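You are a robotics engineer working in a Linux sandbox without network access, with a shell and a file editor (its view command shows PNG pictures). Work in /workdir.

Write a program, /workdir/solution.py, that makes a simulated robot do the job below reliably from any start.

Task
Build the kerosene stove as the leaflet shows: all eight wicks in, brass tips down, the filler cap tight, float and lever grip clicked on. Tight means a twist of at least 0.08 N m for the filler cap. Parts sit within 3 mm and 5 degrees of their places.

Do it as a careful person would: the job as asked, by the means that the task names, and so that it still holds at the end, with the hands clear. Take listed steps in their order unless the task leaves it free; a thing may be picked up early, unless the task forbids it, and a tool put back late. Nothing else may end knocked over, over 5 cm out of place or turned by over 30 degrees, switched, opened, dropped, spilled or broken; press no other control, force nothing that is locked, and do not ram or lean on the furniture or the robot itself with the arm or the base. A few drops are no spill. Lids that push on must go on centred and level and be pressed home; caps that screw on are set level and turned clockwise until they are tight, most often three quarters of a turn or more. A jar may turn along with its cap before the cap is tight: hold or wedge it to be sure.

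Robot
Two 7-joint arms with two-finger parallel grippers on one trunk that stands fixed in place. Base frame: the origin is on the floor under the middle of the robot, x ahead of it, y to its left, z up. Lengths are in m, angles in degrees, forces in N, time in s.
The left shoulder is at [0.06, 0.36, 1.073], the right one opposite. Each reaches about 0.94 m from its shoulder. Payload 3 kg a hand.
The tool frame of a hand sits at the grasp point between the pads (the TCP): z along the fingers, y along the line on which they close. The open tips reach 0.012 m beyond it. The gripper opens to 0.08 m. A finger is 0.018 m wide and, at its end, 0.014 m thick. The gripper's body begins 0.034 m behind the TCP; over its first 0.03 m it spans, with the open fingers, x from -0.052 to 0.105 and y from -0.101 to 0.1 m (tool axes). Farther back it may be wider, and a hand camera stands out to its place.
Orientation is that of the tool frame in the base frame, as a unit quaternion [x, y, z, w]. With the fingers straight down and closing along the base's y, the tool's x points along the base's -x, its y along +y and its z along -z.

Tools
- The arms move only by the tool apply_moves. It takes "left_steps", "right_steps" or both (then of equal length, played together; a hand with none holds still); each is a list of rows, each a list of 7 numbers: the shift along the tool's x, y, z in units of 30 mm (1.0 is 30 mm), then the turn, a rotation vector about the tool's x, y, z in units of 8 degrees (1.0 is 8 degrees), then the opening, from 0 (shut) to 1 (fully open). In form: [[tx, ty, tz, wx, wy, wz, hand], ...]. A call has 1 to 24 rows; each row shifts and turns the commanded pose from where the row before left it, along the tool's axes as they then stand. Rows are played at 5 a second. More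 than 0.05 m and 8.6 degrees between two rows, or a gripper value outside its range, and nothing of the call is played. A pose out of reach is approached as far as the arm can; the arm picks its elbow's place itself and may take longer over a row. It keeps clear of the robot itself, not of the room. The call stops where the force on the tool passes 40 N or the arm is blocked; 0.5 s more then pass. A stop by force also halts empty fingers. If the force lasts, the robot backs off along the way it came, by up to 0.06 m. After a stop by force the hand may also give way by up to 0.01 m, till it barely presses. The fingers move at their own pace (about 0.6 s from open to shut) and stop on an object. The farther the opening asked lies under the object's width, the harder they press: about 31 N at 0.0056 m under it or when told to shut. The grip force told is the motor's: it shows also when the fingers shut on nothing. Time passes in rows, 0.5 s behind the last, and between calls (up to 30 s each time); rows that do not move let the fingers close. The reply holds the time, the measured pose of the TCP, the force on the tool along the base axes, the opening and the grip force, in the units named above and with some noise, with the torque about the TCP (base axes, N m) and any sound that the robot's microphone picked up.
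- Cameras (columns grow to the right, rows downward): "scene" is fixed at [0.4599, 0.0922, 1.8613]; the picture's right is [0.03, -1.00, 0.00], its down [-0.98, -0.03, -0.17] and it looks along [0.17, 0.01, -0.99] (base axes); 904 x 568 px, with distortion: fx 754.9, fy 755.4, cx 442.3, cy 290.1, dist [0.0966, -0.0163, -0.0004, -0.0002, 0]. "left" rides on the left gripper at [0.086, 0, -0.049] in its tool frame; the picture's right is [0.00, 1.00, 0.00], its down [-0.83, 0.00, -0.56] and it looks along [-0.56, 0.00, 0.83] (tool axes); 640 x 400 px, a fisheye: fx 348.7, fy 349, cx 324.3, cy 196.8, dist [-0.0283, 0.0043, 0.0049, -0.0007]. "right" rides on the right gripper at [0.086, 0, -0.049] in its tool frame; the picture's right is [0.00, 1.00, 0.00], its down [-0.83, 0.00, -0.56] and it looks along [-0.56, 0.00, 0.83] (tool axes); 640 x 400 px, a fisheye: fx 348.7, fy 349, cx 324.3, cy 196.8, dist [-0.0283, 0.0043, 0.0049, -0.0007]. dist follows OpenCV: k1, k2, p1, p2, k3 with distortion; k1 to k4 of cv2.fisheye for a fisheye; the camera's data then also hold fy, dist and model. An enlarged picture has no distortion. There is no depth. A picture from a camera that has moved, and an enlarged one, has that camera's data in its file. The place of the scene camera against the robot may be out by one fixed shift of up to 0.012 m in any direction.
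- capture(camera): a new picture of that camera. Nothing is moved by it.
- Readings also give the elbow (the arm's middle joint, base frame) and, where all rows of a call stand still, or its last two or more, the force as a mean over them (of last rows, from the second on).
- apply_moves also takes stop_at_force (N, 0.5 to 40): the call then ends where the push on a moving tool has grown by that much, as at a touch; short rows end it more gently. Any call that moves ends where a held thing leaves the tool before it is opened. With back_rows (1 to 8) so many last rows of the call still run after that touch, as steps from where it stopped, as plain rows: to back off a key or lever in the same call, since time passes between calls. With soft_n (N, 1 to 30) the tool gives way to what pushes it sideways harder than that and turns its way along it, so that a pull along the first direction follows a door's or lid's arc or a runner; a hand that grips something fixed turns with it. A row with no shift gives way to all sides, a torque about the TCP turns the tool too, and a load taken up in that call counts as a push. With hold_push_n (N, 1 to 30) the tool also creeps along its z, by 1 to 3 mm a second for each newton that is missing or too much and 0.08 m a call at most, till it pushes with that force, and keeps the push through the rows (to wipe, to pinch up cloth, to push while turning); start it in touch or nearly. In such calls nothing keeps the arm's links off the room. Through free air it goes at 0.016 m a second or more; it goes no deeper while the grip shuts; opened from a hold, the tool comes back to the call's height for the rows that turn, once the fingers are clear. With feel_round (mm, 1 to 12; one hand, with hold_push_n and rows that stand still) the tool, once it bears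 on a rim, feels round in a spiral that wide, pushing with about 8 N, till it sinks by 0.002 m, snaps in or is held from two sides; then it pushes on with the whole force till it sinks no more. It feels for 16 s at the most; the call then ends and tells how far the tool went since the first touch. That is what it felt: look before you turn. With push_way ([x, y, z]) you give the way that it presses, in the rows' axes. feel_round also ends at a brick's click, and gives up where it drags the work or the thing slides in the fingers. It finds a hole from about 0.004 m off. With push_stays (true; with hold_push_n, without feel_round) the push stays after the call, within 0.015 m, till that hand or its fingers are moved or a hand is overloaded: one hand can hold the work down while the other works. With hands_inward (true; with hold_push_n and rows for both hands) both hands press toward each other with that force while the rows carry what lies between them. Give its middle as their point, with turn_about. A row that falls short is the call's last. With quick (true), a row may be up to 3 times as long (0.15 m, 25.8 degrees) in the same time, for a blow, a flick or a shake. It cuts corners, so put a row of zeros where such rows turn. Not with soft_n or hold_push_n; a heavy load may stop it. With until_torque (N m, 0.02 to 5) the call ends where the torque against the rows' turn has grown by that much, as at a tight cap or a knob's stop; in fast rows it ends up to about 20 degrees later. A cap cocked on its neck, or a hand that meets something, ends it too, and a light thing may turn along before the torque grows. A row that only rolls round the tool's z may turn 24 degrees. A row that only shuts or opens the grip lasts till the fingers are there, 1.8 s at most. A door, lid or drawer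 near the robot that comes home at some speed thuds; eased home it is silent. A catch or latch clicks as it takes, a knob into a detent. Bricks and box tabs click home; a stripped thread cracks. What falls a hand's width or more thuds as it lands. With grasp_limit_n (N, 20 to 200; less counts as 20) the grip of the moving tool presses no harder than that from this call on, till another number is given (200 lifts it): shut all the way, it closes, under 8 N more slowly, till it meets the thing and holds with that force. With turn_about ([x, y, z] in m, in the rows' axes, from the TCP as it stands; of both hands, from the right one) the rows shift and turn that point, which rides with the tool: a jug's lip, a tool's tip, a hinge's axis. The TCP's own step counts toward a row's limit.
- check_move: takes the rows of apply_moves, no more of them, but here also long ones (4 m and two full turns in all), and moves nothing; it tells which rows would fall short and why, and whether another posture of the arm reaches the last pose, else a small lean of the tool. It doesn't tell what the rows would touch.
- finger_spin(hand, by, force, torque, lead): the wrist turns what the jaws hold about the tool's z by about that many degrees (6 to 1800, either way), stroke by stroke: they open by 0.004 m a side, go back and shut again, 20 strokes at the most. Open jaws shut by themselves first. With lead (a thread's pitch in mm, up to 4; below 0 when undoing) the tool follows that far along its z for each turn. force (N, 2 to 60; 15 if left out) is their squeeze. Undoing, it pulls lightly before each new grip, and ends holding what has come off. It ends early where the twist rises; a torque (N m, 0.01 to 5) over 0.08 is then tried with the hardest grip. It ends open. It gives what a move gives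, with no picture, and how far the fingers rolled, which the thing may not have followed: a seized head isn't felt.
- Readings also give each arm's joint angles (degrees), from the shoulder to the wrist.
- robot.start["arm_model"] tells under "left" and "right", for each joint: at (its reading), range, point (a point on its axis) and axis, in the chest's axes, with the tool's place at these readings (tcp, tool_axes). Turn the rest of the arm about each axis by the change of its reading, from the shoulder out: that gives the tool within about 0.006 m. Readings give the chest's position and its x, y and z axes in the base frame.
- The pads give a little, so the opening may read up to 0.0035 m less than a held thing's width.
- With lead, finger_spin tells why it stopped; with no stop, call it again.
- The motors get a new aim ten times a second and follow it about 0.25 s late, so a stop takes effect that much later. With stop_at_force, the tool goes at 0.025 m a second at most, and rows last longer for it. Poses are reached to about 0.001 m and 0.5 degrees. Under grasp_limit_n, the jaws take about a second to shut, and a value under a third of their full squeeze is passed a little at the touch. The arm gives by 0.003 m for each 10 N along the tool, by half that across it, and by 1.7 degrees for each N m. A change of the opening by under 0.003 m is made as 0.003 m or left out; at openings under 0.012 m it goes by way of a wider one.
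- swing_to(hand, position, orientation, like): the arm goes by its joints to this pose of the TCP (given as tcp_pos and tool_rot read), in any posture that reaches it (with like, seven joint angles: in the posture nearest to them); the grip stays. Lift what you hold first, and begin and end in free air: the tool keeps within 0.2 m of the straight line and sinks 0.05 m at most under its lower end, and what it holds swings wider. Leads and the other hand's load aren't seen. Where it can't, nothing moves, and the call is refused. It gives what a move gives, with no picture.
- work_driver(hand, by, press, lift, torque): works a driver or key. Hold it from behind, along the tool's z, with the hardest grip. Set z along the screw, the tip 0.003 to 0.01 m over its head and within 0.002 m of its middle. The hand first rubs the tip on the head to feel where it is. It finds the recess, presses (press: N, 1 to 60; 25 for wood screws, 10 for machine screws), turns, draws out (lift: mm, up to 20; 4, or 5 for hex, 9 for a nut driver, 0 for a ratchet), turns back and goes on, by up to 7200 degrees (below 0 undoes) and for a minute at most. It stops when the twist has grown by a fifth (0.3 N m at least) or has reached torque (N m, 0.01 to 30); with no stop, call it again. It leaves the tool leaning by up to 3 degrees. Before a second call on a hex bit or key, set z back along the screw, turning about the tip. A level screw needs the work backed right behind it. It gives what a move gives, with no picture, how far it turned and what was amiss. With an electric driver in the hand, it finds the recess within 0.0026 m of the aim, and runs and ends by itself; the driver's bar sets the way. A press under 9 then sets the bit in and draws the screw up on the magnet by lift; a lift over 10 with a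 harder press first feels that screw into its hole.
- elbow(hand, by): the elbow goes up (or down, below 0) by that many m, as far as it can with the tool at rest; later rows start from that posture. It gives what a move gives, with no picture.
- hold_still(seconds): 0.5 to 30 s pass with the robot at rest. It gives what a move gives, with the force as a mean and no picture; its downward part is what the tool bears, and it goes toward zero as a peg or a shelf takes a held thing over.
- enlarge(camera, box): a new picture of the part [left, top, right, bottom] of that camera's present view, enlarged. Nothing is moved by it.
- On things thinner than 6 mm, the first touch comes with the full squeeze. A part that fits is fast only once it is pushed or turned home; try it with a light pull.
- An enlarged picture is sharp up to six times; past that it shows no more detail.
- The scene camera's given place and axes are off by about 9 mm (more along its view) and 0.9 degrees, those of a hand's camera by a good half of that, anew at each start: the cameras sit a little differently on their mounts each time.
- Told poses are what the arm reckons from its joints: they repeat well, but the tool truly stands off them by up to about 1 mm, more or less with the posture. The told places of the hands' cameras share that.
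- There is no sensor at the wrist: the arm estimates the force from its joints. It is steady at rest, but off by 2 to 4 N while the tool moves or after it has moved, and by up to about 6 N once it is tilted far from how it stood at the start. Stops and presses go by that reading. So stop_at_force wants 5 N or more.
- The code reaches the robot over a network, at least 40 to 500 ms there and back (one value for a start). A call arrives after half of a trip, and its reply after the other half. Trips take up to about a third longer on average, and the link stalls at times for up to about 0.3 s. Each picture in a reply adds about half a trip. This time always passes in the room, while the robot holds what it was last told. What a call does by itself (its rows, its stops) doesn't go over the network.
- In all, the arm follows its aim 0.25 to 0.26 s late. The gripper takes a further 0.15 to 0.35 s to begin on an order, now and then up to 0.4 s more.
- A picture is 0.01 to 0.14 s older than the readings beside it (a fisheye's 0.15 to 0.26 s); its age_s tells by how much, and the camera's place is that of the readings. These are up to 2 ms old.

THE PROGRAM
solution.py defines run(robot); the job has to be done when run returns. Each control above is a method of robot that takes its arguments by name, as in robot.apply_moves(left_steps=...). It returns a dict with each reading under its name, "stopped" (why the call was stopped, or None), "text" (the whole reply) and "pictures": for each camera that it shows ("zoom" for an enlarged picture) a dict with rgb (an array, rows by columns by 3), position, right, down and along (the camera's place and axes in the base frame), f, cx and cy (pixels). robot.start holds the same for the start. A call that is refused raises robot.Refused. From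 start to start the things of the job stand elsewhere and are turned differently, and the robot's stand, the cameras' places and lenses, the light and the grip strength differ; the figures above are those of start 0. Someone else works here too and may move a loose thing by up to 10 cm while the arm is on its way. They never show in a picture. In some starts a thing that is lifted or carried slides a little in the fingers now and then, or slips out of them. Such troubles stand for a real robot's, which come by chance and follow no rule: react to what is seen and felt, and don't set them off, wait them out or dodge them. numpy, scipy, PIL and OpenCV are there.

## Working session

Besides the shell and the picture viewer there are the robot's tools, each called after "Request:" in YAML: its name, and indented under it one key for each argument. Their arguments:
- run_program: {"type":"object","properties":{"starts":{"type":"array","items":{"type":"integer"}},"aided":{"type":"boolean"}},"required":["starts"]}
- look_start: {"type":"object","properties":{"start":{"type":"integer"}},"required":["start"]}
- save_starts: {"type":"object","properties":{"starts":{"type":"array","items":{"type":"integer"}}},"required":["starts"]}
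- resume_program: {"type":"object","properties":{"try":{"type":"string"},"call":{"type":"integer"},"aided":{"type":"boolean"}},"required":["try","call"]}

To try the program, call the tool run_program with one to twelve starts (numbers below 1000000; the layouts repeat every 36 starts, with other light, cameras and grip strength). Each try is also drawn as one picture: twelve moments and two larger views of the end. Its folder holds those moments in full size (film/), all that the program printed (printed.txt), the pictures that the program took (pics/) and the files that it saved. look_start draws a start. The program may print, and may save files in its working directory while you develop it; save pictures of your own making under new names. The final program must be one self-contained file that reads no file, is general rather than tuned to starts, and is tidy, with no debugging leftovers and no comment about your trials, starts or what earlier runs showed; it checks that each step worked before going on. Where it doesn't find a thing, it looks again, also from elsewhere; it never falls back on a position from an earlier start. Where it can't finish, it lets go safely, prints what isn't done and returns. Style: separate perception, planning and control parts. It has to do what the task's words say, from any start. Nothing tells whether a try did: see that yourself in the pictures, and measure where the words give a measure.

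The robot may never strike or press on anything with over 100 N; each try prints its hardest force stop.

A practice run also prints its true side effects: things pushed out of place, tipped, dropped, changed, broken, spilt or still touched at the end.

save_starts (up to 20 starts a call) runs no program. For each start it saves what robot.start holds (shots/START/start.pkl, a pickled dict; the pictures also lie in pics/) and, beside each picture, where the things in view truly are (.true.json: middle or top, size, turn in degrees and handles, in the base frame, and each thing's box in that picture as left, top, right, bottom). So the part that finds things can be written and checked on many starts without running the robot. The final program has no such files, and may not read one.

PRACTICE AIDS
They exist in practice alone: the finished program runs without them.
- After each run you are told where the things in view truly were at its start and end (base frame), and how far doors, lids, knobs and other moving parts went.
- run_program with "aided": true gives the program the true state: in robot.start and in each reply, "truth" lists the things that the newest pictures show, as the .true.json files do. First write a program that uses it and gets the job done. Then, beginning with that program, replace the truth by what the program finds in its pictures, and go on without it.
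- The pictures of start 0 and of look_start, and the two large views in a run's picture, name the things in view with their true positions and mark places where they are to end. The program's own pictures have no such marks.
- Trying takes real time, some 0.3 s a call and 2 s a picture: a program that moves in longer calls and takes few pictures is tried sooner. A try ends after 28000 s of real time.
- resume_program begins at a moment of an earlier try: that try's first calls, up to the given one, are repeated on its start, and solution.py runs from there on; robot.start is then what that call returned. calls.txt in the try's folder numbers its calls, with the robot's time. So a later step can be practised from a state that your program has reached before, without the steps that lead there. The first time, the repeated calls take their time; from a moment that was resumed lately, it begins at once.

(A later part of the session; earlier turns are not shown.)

```bash
cd /workdir && ls runs | tail -8 && grep -v '^ ' runs/018_start16/log.txt | tail -90
```

```text
014_start13
014_start2
014_start33
015_start16
016_start16
017_start16
018_start13
018_start16
TANK tank 0.79 () moved [-0.0, -0.5, 0.0] by 0.0 yaw 0.0 
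HELD wick 0.68 (2,) moved [0.1, -0.1, 0.0] by 0.2 yaw 0.0 [true1: err [-0.2, -0.3, -0.4] tilt 0 vs 0.3]
TANK tank 0.8 () moved [-0.2, 0.2, 0.0] by 0.0 yaw 0.0 
SEAT wick 0.57 (2,) moved [-0.0, 0.4, -29.7] by 0.8 yaw 20.1 [true1: err [-0.1, -0.3, -0.3] tilt 0 vs 0.4]
DONE wick [-0.16, -0.02, 0.07] 0.41 False
MOVE wick wick right 0.3 50/-0>11/-0 final=True
CONFIRM wick 0.69 () moved [-0.1, -0.4, 0.0] by 0.0 yaw 0.0 [true1: err [-0.0, -0.0, -0.8] tilt 0 vs 0.0]
TANK tank 0.81 () moved [0.2, -0.1, 0.0] by 0.0 yaw -0.1 
HELD wick 0.69 (2,) moved [0.3, -0.1, -0.0] by 0.3 yaw -0.0 [true1: err [-0.7, 0.3, -0.7] tilt 0 vs 0.5]
TANK tank 0.8 () moved [0.0, -0.1, 0.0] by 0.0 yaw 0.0 
SEAT wick 0.46 (2,) moved [-0.4, -0.3, -30.0] by 0.4 yaw 40.1 [true1: err [-0.6, -0.4, -0.3] tilt 0 vs 0.2]
DONE wick [0.23, -0.2, 0.07] 0.15 False
MOVE wick wick right 0.3 50/-0>11/-0 final=True
CONFIRM wick 0.7 () moved [0.0, -0.3, 0.0] by 0.0 yaw 0.0 [true1: err [0.4, -0.1, -0.8] tilt 0 vs 0.0]
TANK tank 0.79 () moved [0.2, -0.0, 0.0] by 0.0 yaw -0.0 
HELD wick 0.69 (2,) moved [0.3, 0.0, 0.0] by 0.2 yaw -0.0 [true1: err [-0.5, -0.0, -0.1] tilt 0 vs 0.1]
TANK tank 0.79 () moved [-0.2, 0.2, 0.0] by 0.0 yaw 0.0 
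SEAT wick 0.59 (2,) moved [-0.5, -0.0, -29.8] by 0.6 yaw 40.1 [true1: err [0.1, -0.4, -0.1] tilt 0 vs 0.1]
DONE wick [-0.73, -0.25, 0.25] 0.08 False
MOVE wick wick right 0.2 40/-0>11/-0 final=True
CONFIRM wick 0.68 () moved [0.2, -0.3, 0.0] by 0.0 yaw 0.0 [true1: err [0.1, 0.0, -0.8] tilt 0 vs 0.0]
TANK tank 0.79 () moved [0.1, 0.2, 0.0] by 0.0 yaw -0.0 
HELD wick 0.76 (2,) moved [-0.2, -0.2, 0.1] by 0.2 yaw 0.0 [true1: err [-0.4, 0.5, -0.4] tilt 0 vs 0.5]
TANK tank 0.78 () moved [0.2, 0.1, 0.0] by 0.0 yaw -0.0 
SEAT wick 0.61 (2,) moved [0.1, -0.1, -30.2] by 0.6 yaw 30.1 [true1: err [-0.1, -0.4, 0.2] tilt 0 vs 0.6]
DONE wick [0.14, -0.39, 0.55] 0.62 False
MOVE wick wick right 0.3 30/-0>-9/0 final=True
CONFIRM wick 0.72 () moved [0.1, -0.7, 0.0] by 0.0 yaw 0.0 [true1: err [0.1, -0.1, -0.8] tilt 0 vs 0.0]
TANK tank 0.77 () moved [-0.2, -0.2, 0.0] by 0.0 yaw -0.1 
HELD wick 0.65 (2,) moved [0.3, -0.2, 0.0] by 0.4 yaw 0.0 [true1: err [-0.0, 0.2, -1.4] tilt 1 vs 0.7]
TANK tank 0.75 () moved [-0.2, 0.2, -0.0] by 0.0 yaw 0.0 
SEAT wick 0.53 (2,) moved [0.2, 0.3, -29.4] by 0.8 yaw 40.0 [true1: err [-0.5, -0.4, 0.3] tilt 0 vs 0.7]
DONE wick [0.05, -0.14, 0.67] 0.73 False
MOVE wick wick right 0.5 -10/-0>-59/0 final=True
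CONFIRM wick 0.65 () moved [-0.4, -0.5, 0.0] by 0.0 yaw 0.0 [true1: err [-0.2, 0.1, -0.8] tilt 0 vs 0.0]
TANK tank 0.74 () moved [0.2, 0.2, 0.0] by 0.0 yaw 0.1 
HELD wick 0.74 (2,) moved [-0.1, -0.2, 0.1] by 0.2 yaw -0.0 [true1: err [-0.0, 0.2, -0.3] tilt 1 vs 0.3]
TANK tank 0.74 () moved [-0.0, -0.1, -0.0] by 0.0 yaw 0.0 
SEAT wick 0.59 (2,) moved [-0.0, -0.1, -30.0] by 0.6 yaw 49.8 [true1: err [-0.7, -0.1, -0.1] tilt 0 vs 0.6]
DONE wick [-0.51, -0.49, 0.24] 0.62 False
MOVE wick wick right 0.4 -120/0>-129/0 final=True
CONFIRM wick 0.57 () moved [-0.5, 0.0, 0.0] by 0.0 yaw 0.0 [true1: err [-0.1, 0.5, -0.8] tilt 0 vs 0.0]
TANK tank 0.74 () moved [-0.2, -0.0, 0.0] by 0.0 yaw -0.0 
HELD wick 0.79 (2,) moved [-0.4, -0.5, 0.1] by 0.4 yaw -0.0 [true1: err [0.3, -0.1, -0.6] tilt 0 vs 0.3]
TANK tank 0.74 () moved [0.1, 0.1, -0.0] by 0.0 yaw 0.0 
SEAT wick 0.57 (2,) moved [0.3, 0.2, -29.3] by 0.8 yaw 10.0 [true1: err [0.0, -0.2, -0.4] tilt 0 vs 0.4]
DONE wick [-0.0, 0.1, -0.01] 0.42 False
MOVE inner sleeve inner sleeve right 0.4 -150/0>-119/0 final=True
CONFIRM inner sleeve 0.79 () moved [0.7, 0.5, 0.0] by 0.0 yaw -0.0 [true1: err [0.5, 0.5, -0.6] tilt 0 vs 0.0]
TANK tank 0.78 () moved [0.2, -0.1, 0.0] by 0.0 yaw 0.0 
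HELD inner sleeve 0.8 (2,) moved [-0.4, -0.6, 0.7] by 0.3 yaw -0.0 [true1: err [-0.7, -0.1, -0.0] tilt 0 vs 0.2]
TANK tank 0.8 () moved [-0.3, -0.0, 0.0] by 0.0 yaw 0.0 
SEAT inner sleeve 0.82 (2,) moved [0.1, -0.2, -1.1] by 0.3 yaw -30.0 [true1: err [-0.0, 0.2, 0.1] tilt 0 vs 0.2]
DONE inner sleeve [0.14, -0.58, 0.32] 0.22 False
MOVE outer sleeve outer sleeve right 1.6 -140/-0>-109/0 final=True
CONFIRM outer sleeve 0.78 () moved [-0.4, 1.8, 0.0] by 0.0 yaw -0.0 [true1: err [-0.1, 0.9, -0.1] tilt 0 vs 0.0]
TANK tank 0.83 () moved [0.2, 0.3, 0.0] by 0.0 yaw 0.1 
HELD outer sleeve 0.83 (2,) moved [0.1, -0.4, 0.5] by 0.3 yaw 0.1 [true1: err [0.1, 0.4, 0.6] tilt 0 vs 0.4]
TANK tank 0.81 () moved [-0.3, -0.1, 0.0] by 0.0 yaw 0.0 
HELD outer sleeve 0.82 (2,) moved [0.1, -0.0, -0.1] by 0.2 yaw -0.0 [true1: err [-0.3, -0.3, 0.1] tilt 0 vs 0.4]
TANK tank 0.83 () moved [0.1, 0.0, -0.0] by 0.0 yaw -0.0 
SEAT outer sleeve 0.83 (2,) moved [-0.6, -0.7, -3.6] by 0.1 yaw -40.0 [true1: err [-0.1, 0.3, 0.5] tilt 0 vs 0.1]
DONE outer sleeve [-0.9, 0.31, 0.28] 0.06 False
MOVE heat jacket heat jacket right 1.8 -130/0>-129/0 final=True
CONFIRM heat jacket 0.88 () moved [0.2, 0.8, 0.0] by 0.0 yaw -0.0 [true1: err [0.4, 0.5, -0.6] tilt 0 vs 0.0]
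TANK tank 0.83 () moved [0.6, -1.1, 0.0] by 0.0 yaw 0.0 
HELD heat jacket 0.87 (2,) moved [1.1, 0.3, -0.7] by 1.0 yaw -0.7 [true1: err [-0.7, 0.0, 0.2] tilt 1 vs 0.7]
TANK tank 0.79 () moved [-0.3, 0.9, -0.0] by 0.0 yaw 0.0 
SEAT heat jacket 0.83 (2,) moved [0.4, 1.5, -25.8] by 0.2 yaw 0.1 [true1: err [0.4, 0.4, 0.3] tilt 0 vs 0.1]
DONE heat jacket [0.2, 0.68, 0.51] 0.07 False
MOVE flame plate flame plate right 0.6 180/0>-109/0 final=True
CONFIRM flame plate 0.75 () moved [0.2, 0.6, 0.0] by 0.0 yaw -0.0 [true1: err [0.7, 0.4, -0.6] tilt 0 vs 0.0]
TANK tank 0.76 () moved [-0.4, 0.2, 0.0] by 0.0 yaw -0.0 
HELD flame plate 0.7 (2,) moved [-0.4, -1.0, 0.8] by 0.0 yaw -0.0 [true1: err [-0.0, -0.1, -0.3] tilt 0 vs 0.2]
TANK tank 0.8 () moved [0.2, -0.1, 0.0] by 0.0 yaw -0.0 
SEAT flame plate 0.65 (2,) moved [0.0, -0.2, -1.0] by 0.2 yaw -70.2 [true1: err [-0.6, -0.5, 0.3] tilt 0 vs 0.1]
DONE flame plate [-0.73, 0.21, 0.52] 0.13 False
MOVE pot stand pot stand left 0.5 60/0>91/-0 final=True
CONFIRM pot stand 0.81 () moved [-1.0, 0.7, 0.0] by 0.0 yaw -0.1 [true1: err [-0.4, 0.1, -0.7] tilt 0 vs 0.0]
## Taking stock: the left arm was stopped: stopped in row 8 (left hand): the force on the tool passed its limit at 94 N (the readings are from after the stop); the commanded pose is now the measured one
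FOUND pot stand [0.09, 0.13] [0, 0] None 
FOUND pot stand [0.03] [0] None 
## Taking stock: not to be seen: pot stand
FOUND pot stand [] [] None 
FOUND pot stand [0.04] [0] None 
## Taking stock: not to be seen: pot stand
FOUND pot stand [] [] None 
FOUND pot stand [0.06] [0] None 
## Taking stock: not to be seen: pot stand
## Not done: pot stand
```

```bash
cd /workdir && wc -l src/* && cat src/y_job.py
```

```text
   286 src/a_geometry.py
   102 src/b_shapes.py
   179 src/c_vision.py
   331 src/d_scene.py
   118 src/e_planning.py
   332 src/f_planner.py
   136 src/g_control.py
   189 src/h_lookout.py
   293 src/y_job.py
   170 src/z_dev.py
  2136 total


class Fitter:
    """Takes, carries, sets down, presses and screws."""

    def __init__(self, scene, planner, mover, lookout):
        self.scene, self.planner, self.mover, self.lookout = scene, planner, mover, lookout

    def above(self, arm, goal, gap=0.018):
        """The pose over a goal in which the fingers and their load are clear of all beneath."""
        points = fingers(arm.width).skin(6 * MM)
        if arm.load:
            points = np.vstack([points, carry(inverse(arm.grasp), arm.load.shape.skin(6 * MM))])
        return self.planner.hover(goal, points, self.scene.pillars(arm.load), gap)

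    def lower(self, arm, goal, force=12):
        """Goes straight down to a goal in stages, each of which mends the last one's error; False at a touch."""
        height = arm.pose[2, 3] - goal[2, 3]
        stages = [rise for rise in (height - 4 * MM, height - 14 * MM, 5 * MM) if rise >= 5 * MM]
        return all(arm.glide(raised(goal, rise), SLOW, stop_at_force=force) for rise in (*sorted(stages)[::-1], 0))

    def rise(self, arm, pose):
        """Goes straight up to the height of a pose."""
        if not arm.glide(raised(arm.pose, max(pose[2, 3] - arm.pose[2, 3], 0)), 1.5 * SLOW):
            raise Setback(f"the {arm.hand} arm was stopped: {arm.stopped}")

    def descend(self, arm, goal, part):
        """Brings the empty fingers down beside a part."""
        start = arm.pose
        if not self.lower(arm, goal):
            self.planner.shunned.append((arm, goal))
            self.rise(arm, start)
            raise Setback(f"the hand met something on its way down to the {part.name}")

    def take(self, move):
        arm, part, kind = move.arm, move.part, move.part.kind
        opening = (kind.width + kind.play[0]) * MM
        self.mover.travel(arm, over(move.pick, opening, part), move.pick, opening)
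        self.descend(arm, self.lookout.confirm(arm, part) @ move.pick, part)
        arm.set_jaws(0)
        if not holds(arm, kind):
            arm.set_jaws(opening)
            self.planner.shunned.append((arm, move.pick))
            raise Setback(f"the fingers did not close on the {part.name}")
        arm.load, arm.grasp, arm.clicked = part, move.grasp, False
        self.rise(arm, self.above(arm, arm.pose))

    def bring(self, move):
        """Takes the held part to over its target; gives the pose of the tool that sets it there."""
        arm, part, goal = move.arm, move.part, move.target @ move.arm.grasp
        for _ in range(4):
            self.mover.travel(arm, self.above(arm, goal, 0.014), goal)
            if not holds(arm, part.kind):
                raise Setback(f"the {part.name} has slipped from the fingers")
            if move.final:
                self.lookout.confirm_tank(arm, self.scene.seat(part))
            self.lookout.check_load(arm)
            targets, costs = seatings(part, self.scene.seat(part)) if move.final else (move.target[None], 0)
            swing = np.linalg.norm((targets @ arm.grasp - goal)[:, :3, :3], axis=(1, 2))
            option = self.planner.placing(arm, part, arm.grasp, targets, costs + 10 * swing)
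            if option is None:
                raise Setback(f"the {part.name} cannot be set down as it is held")
            strayed, goal = np.abs((option.pose - goal)[:3] * [0.03, 0.03, 0.03, 1]).max(), option.pose
            if strayed < 3 * MM:
                return goal
        raise Setback(f"the {part.name} does not keep still in the fingers")

    def set_down(self, move):
        """Brings the held part down on its target, and aims anew if it meets something on the way."""
        arm, part = move.arm, move.part
        for _ in range(3):
            goal = self.bring(move)
            start = arm.pose
            reached = self.lower(arm, goal) or arm.pose[2, 3] - goal[2, 3] < 2.5 * MM
            if not holds(arm, part.kind):
                raise Setback(f"the {part.name} has slipped from the fingers")
            if reached:
                return
            self.rise(arm, start)
        raise Setback(f"the {part.name} meets something on its way down")

    def let_go(self, arm):
        part, arm.load = arm.load, None
        arm.set_jaws((part.kind.width + part.kind.play[1]) * MM)
        self.rise(arm, over(arm.pose, arm.width, part))

    def put_back(self, move):
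        """Sets a part down where it was taken from, if the fingers still hold it."""
        arm, part = move.arm, move.part
        if holds(arm, part.kind):
            goal = raised(move.source @ arm.grasp, 1 * MM)
            self.rise(arm, self.above(arm, arm.pose))
            self.mover.travel(arm, self.above(arm, goal))
            self.lower(arm, goal)
            self.let_go(arm)
        else:
            arm.load, part.pose = None, None

    def press(self, arm, depth, force):
        """Presses down step by step till there is a click, the force is reached or the hand has sunk by `depth`."""
        arm.settle()
        aim, lowest, before = arm.pose, arm.pose[2, 3] - depth, arm.force
        for _ in range(15):
            push = arm.force - before
            if arm.clicked or push[2] > force or arm.pose[2, 3] < lowest:
                break
            step = np.array([*(0.2 * MM * push[:2] * (push[2] > 6)), -2.5 * MM])
            if not arm.follow(frame(position=np.outer((0.5, 1), step)) @ aim, aim):
                return
            aim = frame(position=step) @ aim
        DBG("pressed", (arm.pose[2, 3] - lowest - depth) / MM, arm.force - before, arm.clicked)
        arm.follow(paced(straight(aim, arm.pose), SLOW), aim)

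    def poke(self, part, force):
        """Presses a part home with the shut fingertips; gives the arm."""
        top = carry(part.pose, part.shape.height * UP)
        depth = max(top[2] - carry(self.scene.seat(part), part.shape.height * UP)[2], 0)
        option = self.planner.poke(part, top - depth * UP)
        if option is None:
            raise Setback(f"no finger gets at the {part.name}")
        arm, touch = option.arm, raised(option.pose, depth)
        self.mover.travel(arm, raised(touch, 0.02), option.pose, opening=0)
        arm.clicked = False
        self.lower(arm, raised(touch, 3 * MM))
        self.press(arm, depth + (8 if part.kind.fixing else 3) * MM, force)
        self.rise(arm, raised(touch, 0.03))
        arm.set_jaws(0.05)
        return arm

    def strokes(self, part, count):
        """Turns a cap clockwise so many times; gives the arm, the degrees turned and the twists felt."""
        option, arc = self.planner.stroke(part)
        if option is None:
            raise Setback(f"no hand can turn the {part.name}")
        arm, start, kind, twists = option.arm, option.pose, part.kind, []
        opening = (kind.width + kind.play[1]) * MM
        way = about(self.scene.seat(part)[:3, 3], turn("z", -np.linspace(0, arc, 16))) @ start
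        self.mover.travel(arm, over(start, opening, part), way[-1], opening)
        self.descend(arm, start, part)
        for _ in range(count):
            arm.glide(start)
            arm.set_jaws(0, grasp_limit_n=CAP_SQUEEZE)
            if not holds(arm, kind):
                arm.set_jaws(opening, grasp_limit_n=FULL_SQUEEZE)
                raise Setback(f"the fingers did not close on the {part.name}")
            for k in range(0, 15, 3):
                arm.follow(way[k + 1:k + 4], way[k])
                twists.append(arm.torque[2])
            arm.set_jaws(opening, grasp_limit_n=FULL_SQUEEZE)
        self.rise(arm, over(arm.pose, opening, part))
        return arm, count * arc, twists

    def screw(self, part):
        """Screws a cap down its thread and on, till its twist has risen and the pads slip on it."""
        turned, twists = 0, []
        while turned < 2.5 * THREAD_DEGREES:
            arm, degrees, felt = self.strokes(part, 3)
            turned, twists = turned + degrees, twists + felt
            offset, leaning = self.lookout.check_seat(arm, part, THREAD_LENGTH + 6 * MM)
            risen = np.mean(felt[-10:]) - np.mean(twists[:30])
            DBG("strokes", turned, offset / MM, leaning, risen, np.array(felt).reshape(-1, 5).mean(1))
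            if leaning > 5 or offset[2] > THREAD_LENGTH + 2.5 * MM:
                raise Setback(f"the {part.name} is cocked on its neck")
            if turned > THREAD_DEGREES + 45 and offset[2] < 1.2 * MM and (risen > TIGHT or turned > 1.7 * THREAD_DEGREES):
                return
        raise Setback(f"the {part.name} does not get tight")

    def shove(self, move):
        arm, part = move.arm, move.part
        self.mover.travel(arm, over(move.start, move.width, part), move.start, move.width)
        self.lookout.confirm(arm, part)
        self.descend(arm, move.start, part)
        arm.glide(frame(position=move.move + PUSH_GAP * unit(move.move)) @ move.start, 4 * MM, stop_at_force=10)
        pushed = (arm.pose - move.start)[:3, 3] * [1, 1, 0] - PUSH_GAP * unit(move.move)
        arm.glide(frame(position=-2 * MM * unit(move.move)) @ arm.pose, SLOW)
        self.rise(arm, over(arm.pose, move.width, part))
        part.pose = frame(position=pushed) @ part.pose


def over(goal, width, part):
    """The pose over a goal in which the fingertips are above a part."""
    top = carry(part.pose, part.shape.skin())[:, 2].max()
    return raised(goal, max(top + 0.018 - carry(goal, fingers(width).skin())[:, 2].min(), 0.01))


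def holds(arm, kind):
    """Whether the opening is what it is with a part of that kind between the pads."""
    return max(kind.width - 3.5, 0.4 * kind.width) < arm.width / MM < kind.width + 2.5


class Job:
    """Fits the parts in the leaflet's order, and takes stock whenever a step goes wrong."""

    def __init__(self, robot):
        self.robot, self.arms = robot, [Arm(robot, hand) for hand in HANDS]
        self.scene = Scene()
        self.planner = Planner(self.scene, self.arms)
        self.mover = Mover(self.arms, self.planner)
        self.lookout = Lookout(self.scene, self.planner, self.mover)
        self.fitter = Fitter(self.scene, self.planner, self.mover, self.lookout)
        self.has_bearings = self.has_stock = False

    def next_move(self):
        """A move for one of the parts of the leaflet's first unfinished step."""
        due = [part for part in self.scene.parts if not part.fitted]
        due = [part for part in due if part.kind.step == due[0].kind.step]
        for part in due:
            move = self.planner.next_move(part)
            DBG("move", part, move)
            if move:
                return move
        raise Setback(f"there is no way to take the {due[0].name} to its place")

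    def advance(self, move):
        arm, part = move.arm, move.part
        if isinstance(move, Shove):
            self.fitter.shove(move)
            return self.lookout.find_again(part)
        try:
            self.fitter.take(move)
            self.fitter.set_down(move)
        except (Setback, Replan):
            if arm.load:
                self.has_stock = False
                self.fitter.put_back(move)
            raise
        height = part.pose[2, 3] - self.scene.seat(part)[2, 3]
        if move.final and part.kind.fixing == "click":
            self.fitter.press(arm, height + 3 * MM, 24)
        self.fitter.let_go(arm)
        if move.final:
            self.finish(arm, part, height + 0.012)
        else:
            self.lookout.find_again(part)

    def finish(self, arm, part, highest):
        """Makes sure that a part which was let go over its seat is home and fast."""
        fixing = part.kind.fixing
        for attempt in range(3):
            offset, leaning = self.lookout.check_seat(arm, part, highest)
            DBG("done", part.name, offset / MM, leaning, arm.clicked)
            if np.hypot(*offset[:2]) > 3.3 * MM or leaning > 4.5:
                raise Setback(f"the {part.name} sits askew")
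            if fixing == "screw":
                self.fitter.screw(part)
            if fixing == "screw" or abs(offset[2]) < 2 * MM and (arm.clicked or not fixing):
                part.fitted = True
                return
            if attempt == 2 or not (fixing or part.shape is WICK):
                break
            arm = self.fitter.poke(part, 32 if fixing else 12)
        raise Setback(f"the {part.name} does not go home")

    def step(self):
        if not self.has_bearings:
            self.lookout.get_bearings()
            self.has_bearings = True
        elif not self.has_stock:
            self.lookout.take_stock()
            self.has_stock = True
        else:
            self.advance(self.next_move())

    def withdraw(self):
        """Lets go of anything held and takes the hands straight up out of the work."""
        for arm in self.arms:
            if arm.load:
                self.fitter.lower(arm, raised(arm.pose, -0.3))
                self.fitter.let_go(arm)
            arm.glide(raised(arm.pose, max(self.scene.floor + 0.23 - arm.pose[2, 3], 0)), SLOW, stop_at_force=15)

    def build(self):
        setbacks = 0
        for _ in range(150):
            if all(part.fitted for part in self.scene.parts) or setbacks > MOST_SETBACKS:
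                break
            try:
                self.step()
            except Replan as reason:
                print(f"Planning anew: {reason}")
            except (Setback, self.robot.Refused) as reason:
                print(f"Taking stock: {reason}")
                setbacks, self.has_stock = setbacks + 1, False
                if self.has_bearings:
                    self.withdraw()
        for arm in self.arms:
            self.mover.rest(arm)
        missing = [part.name for part in self.scene.parts if not part.fitted]
        print("Not done: " + ", ".join(missing) if missing else "The stove is built.")


def run(robot):
    Job(robot).build()
```

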